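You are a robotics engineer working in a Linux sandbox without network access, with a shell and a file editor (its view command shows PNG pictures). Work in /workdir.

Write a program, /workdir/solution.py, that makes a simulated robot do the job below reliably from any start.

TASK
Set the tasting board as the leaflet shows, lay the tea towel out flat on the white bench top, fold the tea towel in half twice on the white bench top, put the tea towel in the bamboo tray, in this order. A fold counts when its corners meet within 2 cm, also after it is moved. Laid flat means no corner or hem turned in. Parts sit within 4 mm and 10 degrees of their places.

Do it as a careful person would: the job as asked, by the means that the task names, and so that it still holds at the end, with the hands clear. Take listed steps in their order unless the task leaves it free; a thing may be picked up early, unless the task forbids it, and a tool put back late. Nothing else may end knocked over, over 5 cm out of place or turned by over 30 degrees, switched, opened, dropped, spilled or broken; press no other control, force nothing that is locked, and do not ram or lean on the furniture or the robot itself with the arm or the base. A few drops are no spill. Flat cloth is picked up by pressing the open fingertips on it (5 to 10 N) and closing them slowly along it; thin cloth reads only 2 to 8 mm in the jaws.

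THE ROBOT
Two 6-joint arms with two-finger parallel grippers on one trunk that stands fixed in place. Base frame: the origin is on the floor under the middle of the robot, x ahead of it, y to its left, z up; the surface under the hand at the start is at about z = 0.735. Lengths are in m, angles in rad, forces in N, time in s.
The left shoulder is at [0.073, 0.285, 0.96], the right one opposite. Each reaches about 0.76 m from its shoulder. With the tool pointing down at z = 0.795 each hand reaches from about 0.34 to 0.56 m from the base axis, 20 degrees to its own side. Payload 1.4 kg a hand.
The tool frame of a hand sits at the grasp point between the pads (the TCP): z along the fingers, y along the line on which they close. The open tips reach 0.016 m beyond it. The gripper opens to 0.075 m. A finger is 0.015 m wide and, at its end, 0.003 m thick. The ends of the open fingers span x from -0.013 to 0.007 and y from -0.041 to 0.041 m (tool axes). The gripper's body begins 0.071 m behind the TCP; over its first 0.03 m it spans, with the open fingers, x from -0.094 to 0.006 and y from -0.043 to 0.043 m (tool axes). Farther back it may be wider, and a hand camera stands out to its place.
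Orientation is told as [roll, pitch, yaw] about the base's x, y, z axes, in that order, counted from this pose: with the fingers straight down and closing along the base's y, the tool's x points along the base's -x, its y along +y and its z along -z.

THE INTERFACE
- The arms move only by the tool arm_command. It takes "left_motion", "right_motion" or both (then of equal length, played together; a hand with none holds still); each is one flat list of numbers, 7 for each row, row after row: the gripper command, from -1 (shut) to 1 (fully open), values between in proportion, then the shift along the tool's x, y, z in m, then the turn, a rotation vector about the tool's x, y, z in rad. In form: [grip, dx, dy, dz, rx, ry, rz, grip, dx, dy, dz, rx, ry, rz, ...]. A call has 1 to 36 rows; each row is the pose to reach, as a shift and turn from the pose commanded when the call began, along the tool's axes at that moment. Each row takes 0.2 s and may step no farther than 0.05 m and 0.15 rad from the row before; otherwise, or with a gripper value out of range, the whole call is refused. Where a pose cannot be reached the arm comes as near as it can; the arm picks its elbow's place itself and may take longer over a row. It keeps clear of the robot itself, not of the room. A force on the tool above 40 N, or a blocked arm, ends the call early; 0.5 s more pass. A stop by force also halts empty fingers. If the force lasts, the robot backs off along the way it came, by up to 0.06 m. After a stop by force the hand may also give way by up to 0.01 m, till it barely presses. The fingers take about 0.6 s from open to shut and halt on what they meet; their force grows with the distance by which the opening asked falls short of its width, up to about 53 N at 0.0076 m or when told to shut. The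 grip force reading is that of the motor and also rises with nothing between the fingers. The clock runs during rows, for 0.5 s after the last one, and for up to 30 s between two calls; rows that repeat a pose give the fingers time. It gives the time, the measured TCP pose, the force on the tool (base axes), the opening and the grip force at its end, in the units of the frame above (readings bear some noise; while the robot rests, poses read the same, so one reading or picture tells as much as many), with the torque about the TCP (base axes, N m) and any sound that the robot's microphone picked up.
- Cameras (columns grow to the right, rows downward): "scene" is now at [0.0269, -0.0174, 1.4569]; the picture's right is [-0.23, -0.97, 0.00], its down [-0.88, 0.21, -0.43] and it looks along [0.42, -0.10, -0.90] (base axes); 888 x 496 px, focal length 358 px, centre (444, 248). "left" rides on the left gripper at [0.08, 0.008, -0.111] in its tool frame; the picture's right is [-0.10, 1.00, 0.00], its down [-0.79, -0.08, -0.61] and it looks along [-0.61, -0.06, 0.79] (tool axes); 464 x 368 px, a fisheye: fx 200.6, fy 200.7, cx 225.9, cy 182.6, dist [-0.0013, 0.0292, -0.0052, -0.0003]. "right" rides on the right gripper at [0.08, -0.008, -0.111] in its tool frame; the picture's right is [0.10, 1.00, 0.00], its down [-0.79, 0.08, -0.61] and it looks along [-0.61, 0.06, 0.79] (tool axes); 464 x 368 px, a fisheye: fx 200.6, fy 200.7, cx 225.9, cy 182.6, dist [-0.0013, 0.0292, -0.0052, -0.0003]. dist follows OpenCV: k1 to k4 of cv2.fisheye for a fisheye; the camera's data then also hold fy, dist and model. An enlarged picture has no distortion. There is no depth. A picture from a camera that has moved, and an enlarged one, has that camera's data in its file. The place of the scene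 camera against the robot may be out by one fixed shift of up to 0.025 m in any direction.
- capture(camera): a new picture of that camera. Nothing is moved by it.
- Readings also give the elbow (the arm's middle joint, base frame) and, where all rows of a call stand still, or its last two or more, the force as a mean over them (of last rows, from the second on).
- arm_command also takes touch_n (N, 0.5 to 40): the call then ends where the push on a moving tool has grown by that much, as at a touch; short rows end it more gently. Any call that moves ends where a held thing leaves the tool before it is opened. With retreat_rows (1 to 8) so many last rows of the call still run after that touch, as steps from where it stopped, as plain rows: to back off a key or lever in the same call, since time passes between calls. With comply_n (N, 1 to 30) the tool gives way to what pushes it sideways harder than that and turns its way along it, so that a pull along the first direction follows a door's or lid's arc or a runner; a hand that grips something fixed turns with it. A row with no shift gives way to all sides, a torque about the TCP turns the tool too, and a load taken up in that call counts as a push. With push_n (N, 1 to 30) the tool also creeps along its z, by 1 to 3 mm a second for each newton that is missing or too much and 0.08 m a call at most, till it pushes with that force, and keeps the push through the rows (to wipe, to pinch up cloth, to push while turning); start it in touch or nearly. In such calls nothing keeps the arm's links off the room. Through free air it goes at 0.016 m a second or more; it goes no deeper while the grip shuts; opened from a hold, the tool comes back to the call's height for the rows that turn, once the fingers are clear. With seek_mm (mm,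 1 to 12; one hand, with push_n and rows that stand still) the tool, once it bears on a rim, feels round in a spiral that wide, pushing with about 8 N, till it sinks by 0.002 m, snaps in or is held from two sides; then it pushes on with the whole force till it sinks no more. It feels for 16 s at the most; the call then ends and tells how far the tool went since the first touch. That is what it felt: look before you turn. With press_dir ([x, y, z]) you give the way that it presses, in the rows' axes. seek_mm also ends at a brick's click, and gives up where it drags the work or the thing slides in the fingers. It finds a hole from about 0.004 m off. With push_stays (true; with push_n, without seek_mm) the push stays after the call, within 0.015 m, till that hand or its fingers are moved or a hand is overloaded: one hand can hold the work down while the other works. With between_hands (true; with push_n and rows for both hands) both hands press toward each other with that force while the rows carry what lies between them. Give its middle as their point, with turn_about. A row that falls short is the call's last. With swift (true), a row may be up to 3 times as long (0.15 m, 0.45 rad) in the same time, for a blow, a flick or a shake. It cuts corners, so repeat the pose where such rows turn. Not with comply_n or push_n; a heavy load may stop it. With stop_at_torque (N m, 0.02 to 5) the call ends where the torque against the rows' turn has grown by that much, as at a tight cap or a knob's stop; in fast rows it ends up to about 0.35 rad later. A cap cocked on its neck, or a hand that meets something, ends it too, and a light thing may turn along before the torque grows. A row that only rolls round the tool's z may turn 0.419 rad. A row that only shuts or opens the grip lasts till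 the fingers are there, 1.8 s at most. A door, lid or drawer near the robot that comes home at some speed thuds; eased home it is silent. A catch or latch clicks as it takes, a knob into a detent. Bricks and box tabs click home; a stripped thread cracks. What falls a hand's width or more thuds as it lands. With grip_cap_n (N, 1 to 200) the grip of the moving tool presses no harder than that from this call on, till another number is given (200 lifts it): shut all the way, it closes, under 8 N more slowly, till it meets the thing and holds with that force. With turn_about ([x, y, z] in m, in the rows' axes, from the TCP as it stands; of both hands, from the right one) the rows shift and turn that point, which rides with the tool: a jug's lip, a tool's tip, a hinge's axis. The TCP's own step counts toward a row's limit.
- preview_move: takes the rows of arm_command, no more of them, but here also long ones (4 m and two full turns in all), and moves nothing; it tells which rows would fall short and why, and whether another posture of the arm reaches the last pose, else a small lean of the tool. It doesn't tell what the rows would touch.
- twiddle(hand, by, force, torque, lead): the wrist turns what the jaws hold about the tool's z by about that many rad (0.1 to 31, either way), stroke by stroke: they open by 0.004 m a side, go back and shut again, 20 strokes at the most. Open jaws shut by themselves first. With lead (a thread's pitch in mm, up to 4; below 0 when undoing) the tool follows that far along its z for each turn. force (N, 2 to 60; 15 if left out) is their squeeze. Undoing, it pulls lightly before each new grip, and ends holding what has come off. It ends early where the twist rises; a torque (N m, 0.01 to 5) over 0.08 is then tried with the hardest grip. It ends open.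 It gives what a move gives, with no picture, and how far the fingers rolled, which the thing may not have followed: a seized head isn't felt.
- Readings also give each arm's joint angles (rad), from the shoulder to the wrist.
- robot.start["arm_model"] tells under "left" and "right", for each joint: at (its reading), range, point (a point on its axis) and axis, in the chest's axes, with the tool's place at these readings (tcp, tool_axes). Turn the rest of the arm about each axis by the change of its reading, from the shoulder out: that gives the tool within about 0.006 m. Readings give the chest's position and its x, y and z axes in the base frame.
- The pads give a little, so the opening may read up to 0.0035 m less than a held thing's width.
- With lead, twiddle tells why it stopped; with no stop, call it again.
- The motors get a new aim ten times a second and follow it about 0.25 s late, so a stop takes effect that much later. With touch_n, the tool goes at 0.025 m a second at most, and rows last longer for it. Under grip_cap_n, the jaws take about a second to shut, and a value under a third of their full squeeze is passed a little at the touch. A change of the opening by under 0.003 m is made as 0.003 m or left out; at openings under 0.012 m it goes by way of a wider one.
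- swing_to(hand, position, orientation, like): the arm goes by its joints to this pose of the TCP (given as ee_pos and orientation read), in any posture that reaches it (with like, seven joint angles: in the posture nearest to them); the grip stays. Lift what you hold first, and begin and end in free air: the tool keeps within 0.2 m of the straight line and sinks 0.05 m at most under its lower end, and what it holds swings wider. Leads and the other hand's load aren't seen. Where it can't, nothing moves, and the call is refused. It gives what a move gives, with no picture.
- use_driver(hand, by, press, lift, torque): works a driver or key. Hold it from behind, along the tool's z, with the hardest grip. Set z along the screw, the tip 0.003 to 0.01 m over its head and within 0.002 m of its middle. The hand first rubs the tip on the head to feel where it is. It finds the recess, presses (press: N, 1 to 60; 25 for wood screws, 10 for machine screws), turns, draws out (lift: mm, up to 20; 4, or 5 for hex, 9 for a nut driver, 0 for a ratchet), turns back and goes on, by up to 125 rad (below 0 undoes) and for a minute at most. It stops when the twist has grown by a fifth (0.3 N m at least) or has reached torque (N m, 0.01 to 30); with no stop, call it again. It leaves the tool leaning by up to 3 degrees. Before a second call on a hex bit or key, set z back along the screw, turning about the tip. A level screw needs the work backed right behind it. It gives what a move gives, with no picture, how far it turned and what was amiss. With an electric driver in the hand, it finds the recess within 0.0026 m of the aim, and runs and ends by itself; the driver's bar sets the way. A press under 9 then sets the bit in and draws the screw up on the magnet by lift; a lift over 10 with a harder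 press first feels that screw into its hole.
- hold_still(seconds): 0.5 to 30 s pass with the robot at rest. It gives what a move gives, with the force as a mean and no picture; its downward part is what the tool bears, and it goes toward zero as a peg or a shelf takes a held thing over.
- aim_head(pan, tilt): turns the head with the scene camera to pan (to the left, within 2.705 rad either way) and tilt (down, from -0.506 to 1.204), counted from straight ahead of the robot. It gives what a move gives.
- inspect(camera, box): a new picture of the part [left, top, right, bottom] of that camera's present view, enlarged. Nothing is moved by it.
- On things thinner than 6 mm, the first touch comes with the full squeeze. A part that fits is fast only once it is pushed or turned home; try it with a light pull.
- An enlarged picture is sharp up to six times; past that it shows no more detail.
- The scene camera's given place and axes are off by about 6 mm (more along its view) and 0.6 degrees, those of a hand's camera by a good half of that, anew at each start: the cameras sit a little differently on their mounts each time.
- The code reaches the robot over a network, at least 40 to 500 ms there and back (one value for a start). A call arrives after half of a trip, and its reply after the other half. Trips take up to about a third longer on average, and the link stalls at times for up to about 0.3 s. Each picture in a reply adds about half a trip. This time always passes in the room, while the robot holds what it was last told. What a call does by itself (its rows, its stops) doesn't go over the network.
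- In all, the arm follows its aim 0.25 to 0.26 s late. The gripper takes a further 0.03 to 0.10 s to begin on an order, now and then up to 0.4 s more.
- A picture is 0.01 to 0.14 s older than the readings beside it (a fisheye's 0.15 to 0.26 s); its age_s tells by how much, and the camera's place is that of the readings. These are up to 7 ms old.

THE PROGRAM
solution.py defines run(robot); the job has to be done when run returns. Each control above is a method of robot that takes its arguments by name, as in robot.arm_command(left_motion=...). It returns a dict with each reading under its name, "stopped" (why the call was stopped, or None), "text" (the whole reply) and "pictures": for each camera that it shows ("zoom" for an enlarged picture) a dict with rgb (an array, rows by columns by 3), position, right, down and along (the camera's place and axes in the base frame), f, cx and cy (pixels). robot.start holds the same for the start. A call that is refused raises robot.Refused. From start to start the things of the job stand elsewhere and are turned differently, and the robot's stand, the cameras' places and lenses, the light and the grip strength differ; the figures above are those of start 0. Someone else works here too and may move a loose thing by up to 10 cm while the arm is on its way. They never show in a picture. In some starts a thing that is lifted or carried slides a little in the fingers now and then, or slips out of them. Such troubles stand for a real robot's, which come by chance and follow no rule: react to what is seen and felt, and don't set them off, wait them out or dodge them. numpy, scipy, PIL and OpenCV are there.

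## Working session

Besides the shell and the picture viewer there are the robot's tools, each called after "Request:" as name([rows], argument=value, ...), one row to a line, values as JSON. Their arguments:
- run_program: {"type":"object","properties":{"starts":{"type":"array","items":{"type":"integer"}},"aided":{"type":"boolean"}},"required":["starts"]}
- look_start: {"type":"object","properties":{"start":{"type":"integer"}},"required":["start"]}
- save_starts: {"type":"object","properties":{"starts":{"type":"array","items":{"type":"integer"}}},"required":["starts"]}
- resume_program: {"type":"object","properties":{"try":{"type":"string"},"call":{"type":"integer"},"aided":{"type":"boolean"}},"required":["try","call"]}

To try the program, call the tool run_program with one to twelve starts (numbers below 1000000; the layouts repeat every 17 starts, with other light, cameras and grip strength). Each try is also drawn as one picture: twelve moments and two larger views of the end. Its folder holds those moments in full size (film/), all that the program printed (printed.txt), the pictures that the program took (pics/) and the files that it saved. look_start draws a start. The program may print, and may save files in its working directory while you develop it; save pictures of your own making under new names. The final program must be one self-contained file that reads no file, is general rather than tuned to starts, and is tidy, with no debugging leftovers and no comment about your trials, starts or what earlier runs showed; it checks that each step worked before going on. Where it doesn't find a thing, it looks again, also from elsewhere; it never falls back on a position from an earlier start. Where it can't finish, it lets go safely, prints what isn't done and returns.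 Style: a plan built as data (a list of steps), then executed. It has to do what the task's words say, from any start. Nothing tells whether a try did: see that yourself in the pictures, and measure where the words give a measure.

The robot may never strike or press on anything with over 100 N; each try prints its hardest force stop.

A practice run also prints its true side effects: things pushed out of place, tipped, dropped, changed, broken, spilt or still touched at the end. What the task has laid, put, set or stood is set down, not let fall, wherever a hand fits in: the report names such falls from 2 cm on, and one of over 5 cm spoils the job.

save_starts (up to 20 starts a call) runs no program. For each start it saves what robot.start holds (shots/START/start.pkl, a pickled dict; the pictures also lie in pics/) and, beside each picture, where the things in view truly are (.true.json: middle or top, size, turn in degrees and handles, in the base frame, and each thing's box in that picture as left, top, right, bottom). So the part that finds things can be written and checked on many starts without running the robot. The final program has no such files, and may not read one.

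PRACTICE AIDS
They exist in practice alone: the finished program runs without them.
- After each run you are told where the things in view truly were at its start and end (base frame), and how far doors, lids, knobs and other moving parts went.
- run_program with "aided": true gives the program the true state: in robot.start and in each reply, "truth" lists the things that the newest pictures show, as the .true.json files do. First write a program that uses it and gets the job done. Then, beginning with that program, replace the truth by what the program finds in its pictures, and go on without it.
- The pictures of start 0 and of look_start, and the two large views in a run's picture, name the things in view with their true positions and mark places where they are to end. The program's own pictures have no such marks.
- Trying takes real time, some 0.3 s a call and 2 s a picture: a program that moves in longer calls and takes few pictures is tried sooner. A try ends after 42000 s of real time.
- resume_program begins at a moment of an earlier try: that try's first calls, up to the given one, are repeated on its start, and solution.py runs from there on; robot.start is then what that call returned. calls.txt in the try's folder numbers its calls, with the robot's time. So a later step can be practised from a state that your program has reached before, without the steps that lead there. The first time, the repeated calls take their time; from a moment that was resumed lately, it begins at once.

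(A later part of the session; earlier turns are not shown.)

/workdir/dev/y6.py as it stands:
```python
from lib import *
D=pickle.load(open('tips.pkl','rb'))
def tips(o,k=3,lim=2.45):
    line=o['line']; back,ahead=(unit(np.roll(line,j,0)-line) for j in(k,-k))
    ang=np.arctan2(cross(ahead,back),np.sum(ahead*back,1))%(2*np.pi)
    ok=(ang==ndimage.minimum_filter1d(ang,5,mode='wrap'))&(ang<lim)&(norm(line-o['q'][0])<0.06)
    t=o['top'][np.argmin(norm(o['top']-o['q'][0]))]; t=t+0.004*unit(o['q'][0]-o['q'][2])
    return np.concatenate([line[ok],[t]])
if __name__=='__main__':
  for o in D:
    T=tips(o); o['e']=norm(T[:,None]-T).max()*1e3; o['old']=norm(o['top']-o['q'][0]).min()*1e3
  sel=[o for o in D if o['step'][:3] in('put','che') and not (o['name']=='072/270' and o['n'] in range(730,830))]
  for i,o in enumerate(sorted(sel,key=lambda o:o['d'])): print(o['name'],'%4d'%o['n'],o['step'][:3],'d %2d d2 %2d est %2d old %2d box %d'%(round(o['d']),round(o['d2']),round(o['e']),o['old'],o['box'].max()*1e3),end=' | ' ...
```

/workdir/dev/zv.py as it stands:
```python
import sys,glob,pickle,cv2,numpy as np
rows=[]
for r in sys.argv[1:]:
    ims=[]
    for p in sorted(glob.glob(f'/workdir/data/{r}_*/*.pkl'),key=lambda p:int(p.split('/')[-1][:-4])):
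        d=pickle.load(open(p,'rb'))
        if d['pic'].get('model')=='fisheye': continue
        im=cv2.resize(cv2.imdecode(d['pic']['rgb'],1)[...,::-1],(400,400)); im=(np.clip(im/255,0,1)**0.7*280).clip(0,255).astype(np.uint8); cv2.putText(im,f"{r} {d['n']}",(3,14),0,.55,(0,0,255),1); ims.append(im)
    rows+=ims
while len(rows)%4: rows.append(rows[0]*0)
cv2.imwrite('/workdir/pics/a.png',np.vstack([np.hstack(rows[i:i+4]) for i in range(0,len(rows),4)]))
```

Request:
resume_program(try="072_start270", call=641, aided=true)

```text
start 270: the program ran to its end; ended at 851 s after 12 calls; force stops 0; side effects: tasting towel is still touched; picture: runs/079_start270/film.png
truly, at the start (base frame, m): tasting board middle [0.502, -0.309, 0.743], turned -81.0 degrees; clay teapot middle [0.351, -0.274, 0.759], turned -94.0 degrees; teapot lid middle [0.484, -0.516, 0.748], turned 110.0 degrees; tasting cup middle [0.357, -0.09, 0.752], turned 56.0 degrees; tasting cup middle [0.262, -0.293, 0.752], turned -41.0 degrees; tasting cup middle [0.343, -0.388, 0.752], turned -80.0 degrees; tea towel middle [0.411, 0.036, 0.751], its own corners [[0.429, 0.148, 0.737], [0.376, 0.063, 0.736], [0.457, -0.059, 0.736], [0.489, 0.076, 0.742]], 25% lying open; white bench top top [0.57, -0.01, 0.735], turned -90.0 degrees; bamboo tray top [0.41, 0.325, 0.739], turned -90.0 degrees; bamboo tray middle [0.41, 0.325, 0.746], turned -90.0 degrees; leaflet middle [0.754, -0.287, 0.868], turned -89.0 degrees
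truly, at the end (base frame, m): tasting board middle [0.502, -0.309, 0.743], turned -81.0 degrees; clay teapot middle [0.537, -0.305, 0.769], turned -81.0 degrees; tasting cup middle [0.471, -0.38, 0.762], turned -15.0 degrees; tasting cup middle [0.462, -0.313, 0.762], turned 169.0 degrees; tasting cup middle [0.452, -0.248, 0.762], turned -31.0 degrees; tea towel middle [0.401, -0.026, 0.739], its own corners [[0.517, -0.093, 0.739], [0.525, -0.084, 0.736], [0.296, -0.108, 0.736], [0.292, -0.11, 0.737]], 43% lying open; white bench top top [0.57, -0.01, 0.735], turned -90.0 degrees; bamboo tray top [0.41, 0.325, 0.739], turned -90.0 degrees; bamboo tray middle [0.41, 0.325, 0.746], turned -90.0 degrees; leaflet middle [0.754, -0.287, 0.868], turned -89.0 degrees
79 moved -5.7 | gath 28,29,27,29 w19.2,20.2 z-2.8 | eased 24,25,27,29 w18.6,19.8 z4.7 | shut 25,25,27,31 w3.5,2.9 z4.5
real 50 clock 851.4 calls 12
```

Request:
resume_program(try="072_start270", call=641, aided=true)

```text
start 270: the program ran to its end; ended at 857 s after 12 calls; force stops 0; side effects: tasting towel is still touched; picture: runs/080_start270/film.png
truly, at the start (base frame, m): tasting board middle [0.502, -0.309, 0.743], turned -81.0 degrees; clay teapot middle [0.351, -0.274, 0.759], turned -94.0 degrees; teapot lid middle [0.484, -0.516, 0.748], turned 110.0 degrees; tasting cup middle [0.357, -0.09, 0.752], turned 56.0 degrees; tasting cup middle [0.262, -0.293, 0.752], turned -41.0 degrees; tasting cup middle [0.343, -0.388, 0.752], turned -80.0 degrees; tea towel middle [0.411, 0.036, 0.751], its own corners [[0.429, 0.148, 0.737], [0.376, 0.063, 0.736], [0.457, -0.059, 0.736], [0.489, 0.076, 0.742]], 25% lying open; white bench top top [0.57, -0.01, 0.735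], turned -90.0 degrees; bamboo tray top [0.41, 0.325, 0.739], turned -90.0 degrees; bamboo tray middle [0.41, 0.325, 0.746], turned -90.0 degrees; leaflet middle [0.754, -0.287, 0.868], turned -89.0 degrees
truly, at the end (base frame, m): tasting board middle [0.502, -0.309, 0.743], turned -81.0 degrees; clay teapot middle [0.537, -0.305, 0.769], turned -81.0 degrees; tasting cup middle [0.471, -0.38, 0.762], turned -15.0 degrees; tasting cup middle [0.462, -0.313, 0.762], turned 169.0 degrees; tasting cup middle [0.452, -0.249, 0.762], turned -31.0 degrees; tea towel middle [0.402, -0.025, 0.74], its own corners [[0.519, -0.091, 0.739], [0.527, -0.082, 0.736], [0.297, -0.107, 0.736], [0.296, -0.11, 0.737]], 43% lying open; white bench top top [0.57, -0.01, 0.735], turned -90.0 degrees; bamboo tray top [0.41, 0.325, 0.739], turned -90.0 degrees; bamboo tray middle [0.41, 0.325, 0.746], turned -90.0 degrees; leaflet middle [0.754, -0.287, 0.868], turned -89.0 degrees
80 moved -3.2 | gath 28,28,28,29 w19.2,19.2 z1.4 | eased 20,20,27,28 w18.9,19.5 z5.7 | shut 29,27,24,29 w3.5,2.9 z6.9
real 64 clock 857.0 calls 12
```

```bash
cd /workdir/dev; python3 zv.py 077 078 079 080
```

```text
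(no output)
```

View /workdir/pics/a.png

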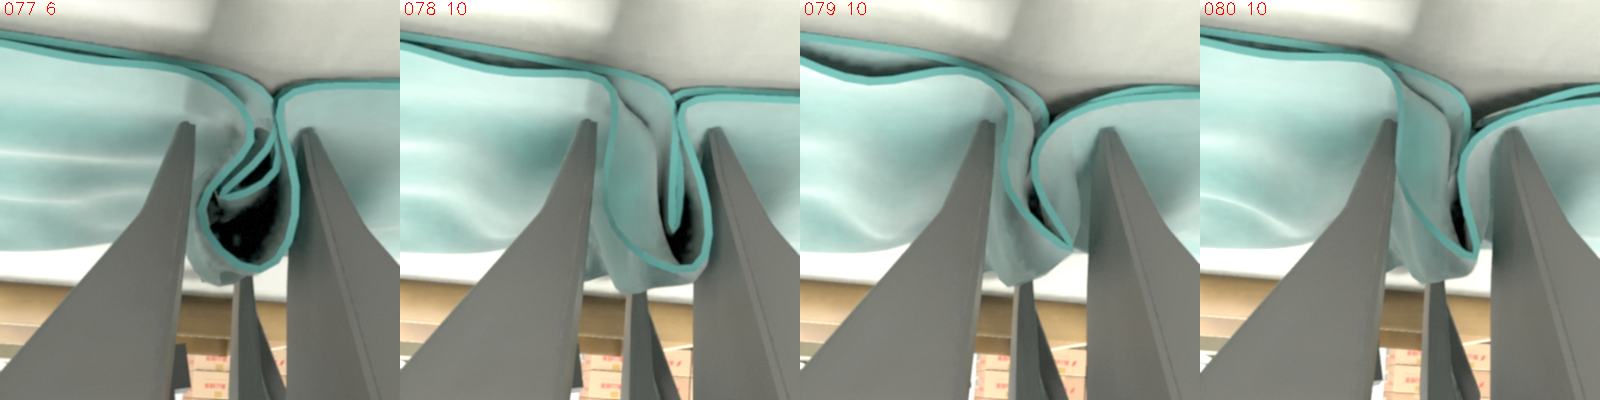

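```bash
cd /workdir; wc -l src/*.py; cat src/k_folds.py
```

```text
   117 src/a_base.py
   304 src/b_arm.py
   268 src/c_view.py
   106 src/d_space.py
   117 src/d_things.py
   182 src/e_find.py
   266 src/f_world.py
   346 src/g_tea.py
   193 src/h_cloth.py
   399 src/i_hands.py
   393 src/j_towel.py
   258 src/k_folds.py
    90 src/z_plan.py
  3039 total
# ---------------------------------------------------------------- folding the towel and putting it away

TILT = 0.8  # how far the fingers point back as they lay a crease down
CORNERS_MEET = 0.02  # how far apart the corners of a fold may lie
HANG_CLEAR = 0.035  # how far the hems hang over the bench
EASED = (0.0025, 0.0, -0.002)  # for each try, how far a finger is eased off the bench as it slides under the towel

# How a fold is made: the layers that it starts from; for both ends of its crease, the pinch's opening and its good bite;
# how far inside the outline the pinches may be, the best first; the opening at which the fingers stop pressing, their
# force, and how high the fingertips end.
Fold = namedtuple("Fold", "layers openings bites insets gathered force end")
FIRST_FOLD = Fold(1, (0.043, 0.043), ((0.35, 3.6), (0.35, 3.6)), (0.009,), 0.0, 7.0, 0.005)
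SECOND_FOLD = Fold(2, (0.043, 0.073), ((0.35, 3.1), (1.9, 3.1)), (0.018, 0.014, 0.01), 0.018, 10.0, 0.007)

# Where the held towel is to be: the place of the fingertips' middle, its turn since it was taken, and the fingers' tilt.
Stage = namedtuple("Stage", "point turn tilt")


def middle_of(pinches):
    return np.mean([each.nip.spot for each in pinches.values()], 0)


def held_poses(job, room, pinches, stage):
    """By hand, the strain and the pose at a stage."""
    spin, middle, widest = rot(UP * stage.turn), middle_of(pinches), max(each.nip.opening for each in pinches.values())
    points = {hand: stage.point + spin @ at(each.nip.spot - middle, 0) + (widest - each.nip.opening) / 2 * rot(1.7 * stage.tilt) @ UP
              for hand, each in pinches.items()}
    return {hand: holding_at(job, room, hand, points[hand], rot(stage.tilt) @ spin @ each.tool.R) for hand, each in pinches.items()}


def move_held(job, pinches, stages, pace=0.02, turn=0.11):
    room = Room(job.blocks(tray_open=True))
    poses = [held_poses(job, room, pinches, stage) for stage in stages]
    haul(job, {hand: [each[hand][1] for each in poses] for hand in pinches}, pace=pace, turn=turn)


def laying_stages(fold, goal, way, turn):
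    """The stages that trail the doubled towel down, going this way, till the fingertips are at the goal."""
    length, tilt = (TOWEL_SIDE - max(fold.openings)) / 2, TILT * np.cross(UP, way)
    steps = ((0.2, length + HANG_CLEAR, 0.0), (0.1, length + HANG_CLEAR - 0.07, 0.3), (0.062, 0.05, 0.75),
             (0.03, fold.end + 0.012, 1.0), (0.015, fold.end + 0.002, 1.0), (0.0, fold.end, 1.0))
    return [Stage(at(goal - back * way[:2], BENCH_Z + rise), turn, share * tilt) for back, rise, share in steps]


def choose_lay(job, fold, pinches, width, way, turn, goals):
    """The stages for the goal, among these with their costs, that has most room for the towel and suits the arms best."""
    solid, room, best = Room(job.blocks()), Room(job.blocks(tray_open=True)), (np.inf, None)

    def crowding(goal):
        corners = np.array([goal + ahead * way[:2] + side * width / 2 * across(way)
                            for ahead, side in ((0.025, -1), (0.025, 1), (-0.2, 1), (-0.2, -1))])
        border = lifted(border_of(corners), BENCH_Z)
        return 30 * (max(0.035 - solid.distance(border).min(), 0) + max(0.03 + beyond_edge(job.bench, BENCH_HALF, border).max(), 0))

    for cost, goal in sorted(((cost + crowding(goal), goal) for cost, goal in goals), key=lambda option: option[0]):
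        if cost >= best[0]:
            break
        stages = laying_stages(fold, goal, way, turn)
        checks = ((stages[0], 0.3), (stages[-1], 1.0), (stages[-1]._replace(point=stages[-1].point + 0.04 * way), 0.5))
        for stage, weight in checks:
            strains, poses = zip(*held_poses(job, room, pinches, stage).values())
            cost += weight * sum(strains) + 40 * max(0.015 - job.rig.gap(dict(zip(pinches, poses)), HOLDING_BALLS), 0)
        best = min(best, (cost, stages), key=lambda option: option[0])
    dbg("lay plan", best[0], best[1][-1].point, way, turn)
    return best[1]


def fold_by_crease(job, cloth, fold, pinches, stages, way):
    """Lifts the towel by the line of its crease, so that the halves hang together, and trails them down."""
    first, level = stages[0], np.zeros(3)
    start, top = at(middle_of(pinches), BENCH_Z), at(middle_of(pinches), first.point[2])
    pinch(job, cloth, pinches, fold.force, 0.002, fold.layers)
    move_held(job, pinches, [Stage(start + share * (top - start), 0.0, level) for share in (0.3, 0.65, 1.0)])
    dbg("TRUE", "hung", [job.hand_view(hand) and 0 for hand in pinches])
    move_held(job, pinches, [Stage(top + share * (first.point - top), share * first.turn, level) for share in (0.33, 0.66, 1.0)])
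    job.rig.call("hold_still", seconds=1.0)
    dbg("TRUE", "ready")
    move_held(job, pinches, stages[1:], [SWEEP, 0.035, 0.02, 0.012, 0.012], 0.25)
    dbg("TRUE", "laid", [job.rig.pose(h).R[:, 2].round(2).tolist() for h in pinches])
    slip_out(job, pinches, [0.045 * way + 0.006 * UP], 0.024)
    job.folds = [heading(bearing(earlier) + first.turn) for earlier in job.folds] + [way[:2]]


def crease_nips(fold, ends):
    """By hand, the nips on the line between two points of the outline."""
    line = unit(ends[1] - ends[0])
    hands = ("right", "left") if line[1] > 0 else ("left", "right")
    return {hand: [Nip(end + side * inset * line, across(line), opening, 60 * (fold.insets[0] - inset),
                       gathered=fold.gathered, bite=bite) for inset in fold.insets]
            for hand, end, side, opening, bite in zip(hands, ends, (1, -1), fold.openings, fold.bites)}


def fold_across(job, cloth, fold, ends):
    """Folds the towel along the line through two points, and lays it down with the crease toward the robot."""
    middle, line = ends.mean(0), unit(ends[1] - ends[0])
    ends = [cloth.edge_toward(middle, side * line) for side in (-1, 1)]
    pinches, way = checked_pinches(job, crease_nips(fold, ends)), -job.place.R[:, 0]
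    if not pinches:
        return False
    dbg("crease pinches", *[(h, p.nip.spot.round(3).tolist(), p.tool.R[:, 2].round(2).tolist(), round(tool_yaw(p.tool), 2), round(p.ease, 2)) for h, p in pinches.items()])
    goals = [(3 * norm(np.subtract(offset, [-0.02, 0])), job.place([*offset, 0])[:2])
             for offset in itertools.product(np.arange(-0.06, 0.03, 0.015), np.arange(-0.04, 0.07, 0.02))]
    turn = wrap(2 * (bearing(way) - bearing(across(line)))) / 2
    fold_by_crease(job, cloth, fold, pinches, choose_lay(job, fold, pinches, TOWEL_SIDE / fold.layers, way, turn, goals), way)
    return True


def fold_once(job):
    cloth = look_at_towel(job)
    square = cloth.square(job.place.yaw)
    if flaws_among(cloth.gaps(square), 0.012):
        raise Undone("the towel doesn't lie flat")
    ends = middles_of(square)[[0, 2]]
    if not fold_across(job, cloth, FIRST_FOLD, ends):
        slide_towel(job, cloth, 1, wrap(job.place.yaw + np.pi / 2 - bearing(ends[1] - ends[0])), job.place.p[:2])
        raise Trouble("the towel had to be moved within reach")


def look_at_folded(job):
    """Checks that the towel lies as the folds should have left it.

    Gives the towel, its outline's corners, the number of the side that is the last crease, and the way out across that."""
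    cloth = look_at_towel(job, 2 * len(job.folds))
    quad = cloth.quad()
    crease = np.argmax(-np.array([across(side) for side in unit(np.roll(quad, -1, 0) - quad)]) @ job.folds[-1])
    job.folds[-1] = -across(unit(quad[crease - 3] - quad[crease]))
    sides = np.roll(sides_of(quad), -crease)
    wanted = TOWEL_SIDE * np.array([1.0, 0.5, 1.0, 0.5] if len(job.folds) == 1 else [0.5] * 4)
    dbg("FOLDED", len(job.folds), sides, sides_of(cloth.box()), cloth.misses(np.roll(quad, -crease, 0)), cloth.area / TOWEL_SIDE ** 2)
    if np.abs(sides - wanted).max() > 0.04 or (np.sort(sides_of(cloth.box())) - np.sort(wanted)).max() > 0.022:
        raise Undone("the corners of the folded towel don't meet")
    return cloth, quad, crease, job.folds[-1]


def press_crease(job):
    """Presses the fingertips on the first crease, which the fold leaves standing up."""
    cloth, quad, crease, out = look_at_folded(job)
    for share in (0.21, 0.79):
        spot = quad[crease] + share * (quad[crease - 3] - quad[crease]) - 0.005 * out
        pinches = easiest_pinch(job, [Nip(spot, across(out), FULL_OPENING)])
        if pinches:
            press_on(job, cloth, pinches, 9.0, 0.01, 2)
            job.rig.call("hold_still", seconds=1.0)
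            lift_off(job, pinches)


def iron_corners(job):
    """Irons the folded towel's loose corners, of which the topmost tend to curl up."""
    cloth, quad, _, _ = look_at_folded(job)
    gaps = cloth.gaps(quad)
    for number in np.argsort(quad @ sum(job.folds))[:3 - len(job.folds)]:
        gap = gaps[number]
        iron(job, cloth, gap._replace(point=gap.point - 0.003 * len(job.folds) * gap.way, cut=0.0), 2 * len(job.folds))


def slide_folded(job, facing, goal):
    """Slides the folded towel till its middle is near a goal and its last crease faces this heading."""
    for tries in range(4):
        cloth, _, _, out = look_at_folded(job)
        turn = wrap(facing - bearing(out))
        if abs(turn) < 0.1 + 0.1 * tries and norm(goal - cloth.middle) < 0.015 + 0.015 * tries:
            return
        slide_towel(job, cloth, 2 * len(job.folds), turn, goal)


def turn_lengthwise(job, awkward=(np.inf, np.inf)):
    """Slides the doubled towel to where both hands can take its middle; its more curled end is to come on top."""
    def ease(angle, *offset):
        middle, line = job.place([*offset, 0])[:2], heading(job.place.yaw + np.pi / 2 + angle)
        ends = middle + np.outer([-1, 1], job.curled_end * (TOWEL_SIDE / 4 - 0.003) * line)
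        cost = 2 * norm(offset) + 0.3 * abs(angle) + (norm(middle - awkward) < 0.025)
        return max(ease_of(plan_pinches(job, crease_nips(SECOND_FOLD, ends))), -0.3) - cost

    spots = list(itertools.product((-0.3, 0.0, 0.3), (-0.025, 0.0, 0.025), np.arange(-3, 3) * 0.015))
    eases = np.reshape([ease(*spot) for spot in spots], (3, 3, -1))
    angle, *offset = spots[np.argmax(eases + 2 * ndimage.uniform_filter(eases, (1, 3, 3)))]
    dbg("lengthwise", offset, angle, job.curled_end)
    slide_folded(job, job.place.yaw + angle - job.curled_end * np.pi / 2, job.place([*offset, 0])[:2])


def fold_again(job):
    cloth, quad, crease, out = look_at_folded(job)
    ends = middles_of(quad)[[crease, crease - 2]]
    if abs(out @ job.place.R[:2, 0]) > 0.55 or not fold_across(job, cloth, SECOND_FOLD, ends):
        turn_lengthwise(job, cloth.middle)
        raise Trouble("the towel had to be moved within reach")


def into_tray(job):
    """The way along one of the tray's sides that leads from the towel's place into it."""
    ways = heading(job.tray.yaw + np.arange(4) * np.pi / 2)
    return ways[np.argmax(ways @ (job.tray.p - job.place.p)[:2])]


def turn_to_tray(job):
    """Slides the folded towel in front of the tray, with its last crease toward it."""
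    way = into_tray(job)
    slide_folded(job, bearing(way), job.tray.p[:2] - (TRAY_HALF[0] + 0.12 + TOWEL_SIDE / 4) * way)


def scoop(job, cloth, pinches, out):
    """Slides the lower finger of a tilted hand in under the folded towel's crease, and shuts the other one on it."""
    rig, opening = job.rig, 0.03
    (hand, each), = pinches.items()
    start = Stage(at(each.nip.spot + 0.045 * out[:2], BENCH_Z + 0.001), 0.0, TILT * np.cross(UP, out))
    shut = held_poses(job, Room(job.blocks(tray_open=True)), pinches, start)[hand][1]
    wide = shut.shifted(upper_side(shut) * opening / 2)
    job.come_to({hand: wide.shifted(0.04 * UP)}, opening)
    for height in (0.02, 0.008):
        sight_cloth(job, hand, cloth, each.nip.spot, [0.007, 0.007, 0.003])
        rig.settle(hand, wide.shifted(height * UP))
    rig.settle(hand, wide.shifted(-0.004 * UP), sink=True, press=4.0)
    dbg("TRUE", "down", (rig.pose(hand).p - wide.p) * 1e3, rig.state[hand + "_contact_force"])
    rig.offset[hand] = rig.offset[hand] + (wide.p[2] - rig.pose(hand).p[2]) * UP
    for forward in (0.0, 0.02, 0.045):
        push_on(rig, {hand: [wide.shifted(EASED[job.misses[hand] % 3] * UP - forward * out)]}, pace=0.006)
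        dbg("TRUE", "round", (rig.pose(hand).p - wide.p) * 1e3, rig.state[hand + "_contact_force"])
    dbg("view", job.hand_view(hand) and 0)
    now = rig.pose(hand)
    push_on(rig, {hand: [now.shifted(-upper_side(now) * opening / 2)]}, opening=0.0, pace=0.003)
    rig.grip([hand], 0.0, rows=2, grip_cap_n=200)
    dbg("TRUE", "shut")
    job.misses[hand] = (job.misses[hand] + 1) * (rig.width(hand) < 0.35 * LAYER)
    if job.misses[hand]:
        raise Trouble("the fingers didn't get round the folded towel")


def put_in_tray(job):
    """Takes the folded towel by its last crease and draws it low over the rim into the tray."""
    cloth, quad, crease, out = look_at_folded(job)
    way, out, edge = at(into_tray(job), 0), at(out, 0), middles_of(quad)[crease]
    pinches = plan_pinches(job, {"left": [Nip(edge - 0.028 * out[:2], out[:2], 0.03)]}) if way @ out > 0.8 else None
    if not pinches:
        turn_to_tray(job)
        raise Trouble("the towel had to be moved within reach")
    scoop(job, cloth, pinches, out)
    now, turn, tilt = tips_of(job.rig.pose("left")), wrap(bearing(way) - bearing(out)), TILT * np.cross(UP, way)
    aside = (now[:2] - cloth.box().mean(0)) @ across(out)
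    goal = at(job.tray.p[:2] + (TOWEL_SIDE / 4 - 0.005) * way[:2] + aside * across(way), TRAY_FLOOR_Z + 0.007)
    rim = at(goal - 0.185 * way, BENCH_Z + 0.048)
    move_held(job, pinches, [Stage(now + (rim - now) * [0.4, 0.4, 0.7], turn / 2, rot(-UP * turn / 2) @ tilt),
                             Stage(rim, turn, tilt), Stage(rim + 0.11 * way, turn, tilt),
                             Stage(goal - 0.02 * way + 0.018 * UP, turn, 0.8 * tilt), Stage(goal, turn, 0.6 * tilt)], 0.012)
    dbg("TRUE", "laid")
    slip_out(job, pinches, [0.012 * way + 0.012 * UP, 0.025 * way + 0.04 * UP], 0.03)


def check_tray(job):
    """Checks that the towel lies within the rim, and that no layer stands out from the others at the loose corner."""
    cloth, quad, _, out = look_at_folded(job)
    dbg("TRAY", job.tray.inverse()(lifted(cloth.box(), 0))[:, :2].round(3).tolist())
    if beyond_edge(job.tray, TRAY_HALF, lifted(cloth.line, BENCH_Z)).max() > -0.005:
        slide_towel(job, cloth, 8, wrap(4 * (job.tray.yaw - bearing(out))) / 4, job.tray.p[:2])
        raise Trouble("the towel had to be moved off the tray's rim")
    apart = norm(cloth.top_layer() - quad[np.argmin(quad @ sum(job.folds))]).min()
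    dbg("APART", apart, sides_of(cloth.box()))
    if apart > CORNERS_MEET or sides_of(cloth.box()).max() > TOWEL_SIDE / 2 + 0.8 * CORNERS_MEET:
        raise Undone("the corners of the towel in the tray don't meet")
```

```bash
cd /workdir; cat src/z_plan.py src/h_cloth.py
```

```text
# ---------------------------------------------------------------- the plan

def get_ready(job):
    job.turn_head()
    job.survey()


def finish(job):
    job.park()


def let_go_safely(job):
    """Sets down what the hands hold and lifts them clear."""
    rig = job.rig
    shut = [hand for hand in SIDES if hand not in job.held and rig.opening[hand] < 0.001]
    if job.place and shut:
        put_cloth_down(job, shut)
    for hand in SIDES:
        if hand in job.held and rig.width(hand) > job.held[hand].kind.width - 0.008:
            kind, held = job.held[hand]
            now = rig.pose(hand) @ held
            spots = [p for p in free_spots(job, kind) if rig.slack(hand, tool_for(job, hand, Pose(p, now.R))) > 0.3]
            stand_on_bench(job, hand, upright(min(spots, key=lambda p: norm(p - now.p), default=at(now.p, BENCH_Z)), now.yaw))
        job.held.pop(hand, None)
        if rig.pose(hand).p[2] < 0.885:
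            rig.grip([hand], min(max(rig.width(hand) + 0.01, rig.opening[hand]), FULL_OPENING))
            rig.move({hand: job.rising(hand)})


# A step is tried so many times. Where it finds the work before it undone, the plan goes back to the step named by redo.
Step = namedtuple("Step", "name action arguments tries redo", defaults=((), 3, None))
SPREAD = "lay the towel out flat"
SET_BOARD = [Step(f"put the {seat.name} in its place", place_part, (seat,), 8) for seat in SEATS]
PLAN = [
    Step("look the bench over", get_ready),
    *SET_BOARD,
    Step(SPREAD, spread, tries=40),
    Step("pull the towel square", pull_square, redo=SPREAD),
    Step("fold the towel in half", fold_once, redo=SPREAD),
    Step("press the crease flat", press_crease, redo=SPREAD),
    Step("iron the corners", iron_corners, redo=SPREAD),
    Step("turn the towel lengthwise", turn_lengthwise, redo=SPREAD),
    Step("fold the towel in half again", fold_again, redo=SPREAD),
    Step("iron the top corner", iron_corners, redo=SPREAD),
    Step("turn the towel to the tray", turn_to_tray, redo=SPREAD),
    Step("put the towel in the tray", put_in_tray, tries=4, redo=SPREAD),
    Step("check the towel in the tray", check_tray, redo=SPREAD),
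    Step("check the board", check_board),
    *SET_BOARD,
    Step("take the hands clear", finish),
]
FRESH_STARTS = 12
MISHAPS = (Trouble, LookupError, ValueError, cv2.error)  # a picture that shows too little can leave nothing to reckon with


def carry_out(job, step):
    for _ in range(step.tries):
        try:
            step.action(job, *step.arguments)
            return True
        except MISHAPS as trouble:
            dbg("BUG" if not isinstance(trouble, Trouble) else "", "" if isinstance(trouble, Trouble) else _tb.format_exc())
            print(f"{step.name}: {trouble}")
            for _ in range(3):
                with contextlib.suppress(*MISHAPS):
                    let_go_safely(job)
                    break
            if isinstance(trouble, Undone):
                break
            if isinstance(trouble, Unseen):
                job.turn_head()
    return False


def run(robot):
    job, names = Job(robot), [step.name for step in PLAN]
    number, fresh_starts = 0, FRESH_STARTS
    while number < len(PLAN):
        step = PLAN[number]
        dbg("STEP", step.name)
        if carry_out(job, step):
            number += 1
        elif step.redo and fresh_starts and job.has_time():
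            number, fresh_starts = names.index(step.redo), fresh_starts - 1
        else:
            with contextlib.suppress(*MISHAPS):
                finish(job)
            print("Not done:", "; ".join(dict.fromkeys(names[names.index(step.redo or step.name):])))
            return
    print("Done.")
# ---------------------------------------------------------------- seeing the towel

TOWEL_SIDE = 0.292
SQUARE = np.array([[-1, -1], [1, -1], [1, 1], [-1, 1]])  # near right, far right, far left, near left

# Where the towel falls short of lying flat: the point that it should reach, the way out to there, by how much it falls
# short of its square, and at a corner how much of its tip is missing.
Gap = namedtuple("Gap", "point way size cut")
# A point of the towel's outline, the directions of its two legs, and how much it looks like a corner of the hem.
Corner = namedtuple("Corner", "point back ahead trust index")


def cloth_points(view, bench):
    """The places on the bench that the towel covers in a picture by the scene camera."""
    chart = Chart(WORK_MIDDLE, 0.75, 0.004)
    mask = (chart.draw(view, is_cloth(view)) > 0.5) & (beyond_edge(bench, BENCH_HALF, chart.points) < 0.02)
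    found = blobs(closed(opened(mask, 1), 3), 0.003 / chart.cell ** 2)
    if not found:
        raise Unseen("the tea towel isn't in view")
    return chart.points[found[0]]


def fit_line(points):
    """The middle of points, the direction of their line from the first to the last, and their spread about it."""
    middle = points.mean(0)
    _, spread, axes = np.linalg.svd(points - middle, full_matrices=False)
    return middle, axes[0] * np.sign(axes[0] @ (points[-1] - points[0])), spread[1] / math.sqrt(len(points))


def cross(a, b):
    return a[..., 0] * b[..., 1] - a[..., 1] * b[..., 0]


class Cloth:
    """The towel in an enlarged picture, drawn from above. line: its outline, counterclockwise, 1 mm a step."""

    def __init__(self, view, points, z=BENCH_Z + 0.001):
        low, high = points.min(0), points.max(0)
        self.chart = chart = Chart((low + high) / 2, (high - low).max() / 2 + 0.04, 0.001, z)
        teal = chart.draw(view, np.maximum(view.teal, 0))
        self.mask = ndimage.binary_fill_holes(blobs(teal > 0.4 * np.median(teal[opened(teal > 0.05, 2)]), 100)[0])
        self.eye = view.pose.p
        self.shade = np.log(chart.draw(view, view.light) + 0.02)
        self.depth = ndimage.distance_transform_edt(self.mask).astype(np.float32) * chart.cell
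        self.area = self.mask.sum() * chart.cell ** 2
        self.middle = chart.points[self.mask].mean(0)[:2]
        line = ndimage.gaussian_filter1d(chart.place(outline(self.mask)), 1.2, axis=0, mode="wrap")
        if cv2.contourArea(line.astype(np.float32), True) < 0:
            line = line[::-1]
        run = np.concatenate([[0], np.cumsum(norm(np.roll(line, -1, 0) - line))])
        steps = np.arange(0, run[-1], 0.001)
        self.line = np.stack([np.interp(steps, run[:-1], column, period=run[-1]) for column in line.T], 1)

    def inset(self, point, depth):
        """The nearest place to a point that lies so far inside the outline."""
        places = self.chart.points[np.abs(self.depth - depth) < self.chart.cell][:, :2]
        return places[np.argmin(norm(places - point))]

    def core(self, depth):
        """The middle, or the nearest place to it that lies so far inside the outline."""
        return self.middle if self.depth_at(self.middle) > depth else self.inset(self.middle, min(depth, 0.9 * self.depth.max()))

    def depth_at(self, points):
        return self.chart.read(self.depth, points)

    def edge_toward(self, point, way):
        """Where the outline is met, going this way from a point inside it."""
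        points = point + np.outer(np.arange(0, TOWEL_SIDE, 0.0005), way)
        return points[np.argmax(self.depth_at(points) < 0.0005)]

    def stretch(self, first, last):
        """The outline's points from one index to another."""
        return self.line[np.arange(first, last, 1 if last > first else -1) % len(self.line)]

    def corners(self):
        """The points where the outline turns sharply outward."""
        back, ahead = (unit(np.roll(self.line, k, 0) - self.line) for k in (10, -10))
        angles = np.arctan2(cross(ahead, back), np.sum(ahead * back, 1)) % (2 * np.pi)
        sharpest = (angles == ndimage.minimum_filter1d(angles, 25, mode="wrap")) & (angles < 2.5)
        return [max((self.corner_at(index, *legs) for legs in itertools.permutations((30, 30, 12), 2)), key=lambda c: c.trust)
                for index in np.flatnonzero(sharpest)]

    def corner_at(self, index, behind, before):
        """A hem's corner is square and sharp, has straight legs and lies flat, so that it is evenly lit."""
        a, back, bent_a = fit_line(self.stretch(index - 3, index - behind))
        b, ahead, bent_b = fit_line(self.stretch(index + 3, index + before))
        tip = self.line[index]
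        angle = math.atan2(cross(ahead, back), ahead @ back)
        meeting = a + back * cross(b - a, ahead) / cross(back, ahead) if 0.3 < angle < 2.6 else tip + 0.01
        wedge = np.linspace(0.25e-3, 1e-3, 8)
        shade = self.chart.read(self.shade, tip + wedge[:, None, None] * behind * back + wedge[:, None] * before * ahead)
        flaws = np.array([(angle - np.pi / 2) / 0.2, (bent_a + bent_b) / 0.0014, norm(meeting - tip) / 0.003,
                          shade.std() / 0.06, float(behind != before)])
        return Corner(meeting if norm(meeting - tip) < 0.004 else tip, back, ahead, 1 / (1 + flaws @ flaws / 2), index)

    def bow(self, a, b):
        """How far the outline from one corner on to another strays from the straight line between them."""
        points = self.stretch(a.index, a.index + (b.index - a.index) % len(self.line))
        return np.abs(cross(points - a.point, unit(b.point - a.point))).max()

    def edge_near(self, point, reach):
        """The outline round a point, with that point as its origin."""
        along = lifted(unit(np.roll(self.line, -3, 0) - np.roll(self.line, 3, 0)), 0.0)
        edge = Edge(lifted(self.line - point[:2], 0.0), along, np.cross(along, UP), "teal", 0.03)
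        return part_of(edge, (norm(edge.points) < reach) & (np.arange(len(along)) % 3 == 0))

    def box(self):
        """The smallest rectangle round the outline: its corners, counterclockwise."""
        corners = cv2.boxPoints(cv2.minAreaRect(self.line.astype(np.float32))).astype(float)
        return corners if cv2.contourArea(corners.astype(np.float32), True) > 0 else corners[::-1]

    def quad(self):
        """The corners, counterclockwise, where the lines along the outline's four sides meet."""
        box, lines = self.box(), []
        for a, b in zip(box, np.roll(box, -1, 0)):
            share, inset = (self.line - a) @ (b - a) / norm(b - a) ** 2, cross(unit(b - a), self.line - a)
            points = self.line[(np.abs(share - 0.5) < 0.38) & (inset < 0.03)].astype(np.float32)
            fit = cv2.fitLine(points, cv2.DIST_L1, 0, 1e-5, 1e-4)[:, 0] if len(points) > 20 else [*unit(b - a), *a]
            lines.append(np.reshape(fit, (2, 2)).astype(float))
        return np.array([p + u * cross(q - p, v) / cross(u, v) for (u, p), (v, q) in zip(np.roll(lines, 1, 0), lines)])

    def square(self, yaw, turned_in=None):
        """The corners that the towel would have if it lay flat, in the order of SQUARE for a heading near yaw.

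        turned_in is the number of a side whose hem is known to be turned in."""
        points, box = self.line[::5], self.box()
        yaw += wrap(4 * (bearing(box[1] - box[0]) - yaw)) / 4

        def corners(values):
            turn, shear = yaw + 5 * values[2], 3 * values[3]
            return values[:2] + TOWEL_SIDE / 2 * SQUARE @ [heading(turn + shear), heading(turn + np.pi / 2 - shear)]

        def cost(values):
            outside = -insets(corners(values), points)
            touch = np.exp(-(outside.max(0) / 0.004) ** 2) * (outside.argmax(0) != turned_in)
            return (np.clip(outside.max(0) / 0.004 - 0.5, 0, 3) ** 2 - touch).mean() + (values[3] / 0.05) ** 2

        starts = [np.append(box[np.argmax(box @ offset)] - offset, [0, 0]) for offset in corners(np.zeros(4))]
        fits = [minimize(cost, start, method="Nelder-Mead", options={
            "initial_simplex": start + 0.005 * np.eye(5, 4), "xatol": 2e-4, "fatol": 1e-3}) for start in starts]
        return corners(min(fits, key=lambda fit: fit.fun).x)

    def gaps(self, square):
        """The gaps at the four corners of a square, then at three stretches of each of its sides."""
        gaps, sides = [], unit(np.roll(square, -1, 0) - square)
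        for point, before, after in zip(square, np.roll(sides, 1, 0), sides):
            nearest, axes = self.line[np.argmin(norm(self.line - point))], np.array([before, -after])
            tip = np.linalg.solve(axes, (self.line[norm(self.line - nearest) < 0.03] @ axes.T).max(0))
            way = unit(tip - nearest + 0.012 * unit(before - after))
            gaps.append(Gap(tip, way, self.shortfalls([point])[0], self.misses([tip])[0]))
        for middle, side in zip(middles_of(square), sides):
            for point in middle + np.outer([-0.075, 0.0, 0.075], side):
                size = np.median(self.shortfalls(point + np.outer(np.linspace(-0.04, 0.04, 9), side)))
                gaps.append(Gap(point, -across(side), size, 0.0))
        return gaps

    def top_layer(self):
        """The places that the topmost layer covers: the largest part that no hem or shadow runs through."""
        slope = ndimage.gaussian_gradient_magnitude(self.shade, 0.8)
        even = self.mask & (slope < max(3 * np.median(slope[self.mask]), 0.025))
        return self.chart.points[blobs(opened(even, 4), 1)[0]][:, :2]

    def tip_height(self, corner, view):
        """How far a corner's tip stands off the bench, by where a picture from elsewhere shows it."""
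        places, eyes = self.chart.points[..., :2], np.array([self.eye, view.pose.p])
        near = norm(places - corner) < 0.05
        seen = [places[mask & near] for mask in (self.mask, opened(self.chart.draw(view, is_cloth(view)) > 0.5, 1))]
        if min(map(len, seen)) < 300:
            return 0.0
        tips = np.array([each[np.argmax(each @ (corner - self.middle))] for each in seen])
        parallax = np.subtract(*(tips - eyes[:, :2]) / (eyes[:, 2:] - BENCH_Z))
        return np.subtract(*tips) @ parallax / max(parallax @ parallax, 0.3)

    def shortfalls(self, points):
        """How far points lie outside the outline."""
        return self.misses(points) * (self.depth_at(np.asarray(points)) < 0.0005)

    def misses(self, points):
        """How far points lie from the outline."""
        return norm(np.asarray(points)[:, None] - self.line).min(1)


def sides_of(polygon):
    return norm(np.roll(polygon, -1, 0) - polygon)


def middles_of(polygon):
    return (polygon + np.roll(polygon, -1, 0)) / 2


def insets(polygon, points):
    """How far points lie inside each side of a counterclockwise polygon."""
    return cross(unit(np.roll(polygon, -1, 0) - polygon)[:, None], points - polygon[:, None])
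```

```bash
cd /workdir; cat dev/z8.py; cat dev/x2.py; cat dev/variants.py | tail -20
```

```text
from y6 import *
# episodes: bench looks (iron/turn/put) followed by the tray look
eps=[]
for o in D:
    T=tips(o); o['e']=norm(T[:,None]-T).max()*1e3; o['old']=norm(o['top']-o['q'][0]).min()*1e3
    if not eps or eps[-1][-1]['name']!=o['name'] or o['n']-eps[-1][-1]['n']>120: eps.append([])
    eps[-1].append(o)
if __name__=='__main__':
  for e in sorted(eps,key=lambda e:e[-1]['d']):
    b=[o for o in e if o['step'][:3] in('tur','put')]; t=[o for o in e if o['step'][:3]=='che']
    f=lambda o:'d%2d/%2d e%2d o%2d b%d,%d'%(round(o['d']),round(o['d2']),round(o['e']),o['old'],o['box'].max()*1e3,o['box'].min()*1e3)
    print(e[0]['name'],'%4d'%e[0]['n'],'|',f(b[0]) if b else ' '*23,'|',f(b[-1]) if b else ' '*23,'|',f(t[-1]) if t else '')
import os
START=int(os.getcwd().rsplit('start',1)[1].split('_')[0]) if 'start' in os.getcwd() else 0
RUN=int(os.path.basename(os.getcwd())[:3]) if 'start' in os.getcwd() else 0
V=dict(last=True,folds=[],tea=True,stop=99,limit=10000,spare=1800,redo=8)
VARIANTS={}
exec(open('/workdir/dev/variants.py').read())
V.update(VARIANTS.get(START,{})); V.update(VARIANTS.get(('run',RUN),{}))
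exec(V.get('code',''))
class TimeUp(Exception): pass
_look=look_at_towel
def look_at_towel(job,layers=1):
    c=_look(job,layers)
    if 'start' in os.getcwd() and _time.time()-_S['t0']>V['limit']: raise TimeUp
    return c
def mismatch():
    t=_towel()
    if not t: return None,np.zeros(6,int)
    C=np.array(t['own_corners']); return t,(np.sort(norm(C[:,None]-C)[np.triu_indices(4,1)])*1000).round().astype(int)
def report(job,name,ok):
    if ok and name in('pull_square','fold_once','fold_again'): _look(job,max(2*len(job.folds),1))
    t,d=mismatch()
    if t:
        z=(np.array(t['own_corners'])[:,2]*1000-735).round().astype(int)
        txt=f"{name[:7]} {'' if ok else 'FAILED'} {t.get('lies_open')} {[*z.tolist(),int(d[5]-d[4])] if name in('spread','pull_square') else d[:2] if d[-1]>200 else d[-3:]} n{_S['n']} t{_time.time()-_S['t0']:.0f}"
        print(txt) if name in('pull_square','fold_once','fold_again','check_tray') else dbg('PRINT',txt)
    return d
def main(robot):
    job=Job(robot); dbg('V',START,V); number=0; redo=V['redo']; names=[s.name for s in PLAN]
    while number<len(PLAN) and number<=V['stop']:
        step=PLAN[number]
        if step.action is place_part and not V['tea']: number+=1; continue
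        dbg('STEP',step.name)
        try:
            ok=carry_out(job,step)
            d=report(job,step.action.__name__,ok) if 5<number<17 else None
        except TimeUp: print('time up in',step.name,job.lays); break
        except Exception: print('BUG',_tb.format_exc()[-300:]); dbg(_tb.format_exc()); ok=False
        if step.action is check_board: dbg('BOARD',list(job.placed)); len(job.placed)<5 and print('board',list(job.placed)); ok=False
        if ok or step.action is place_part: number+=1
        elif number and redo and _time.time()-_S['t0']<V['limit']-V['spare']: redo-=1; number=6; job.lays=0
        else: break
Z2=np.zeros(2)
VARIANTS={('run',77):dict(g=20,lift=5,do="sweep(rig,{OTHER[h]:Z2},0.016,6); note('seq')"),
('run',78):dict(g=20,lift=5,off=0,force=20),('run',79):dict(g=20,lift=5,off=-3,force=20),
('run',80):dict(g=20,lift=5,off=-3,force=4)}
```

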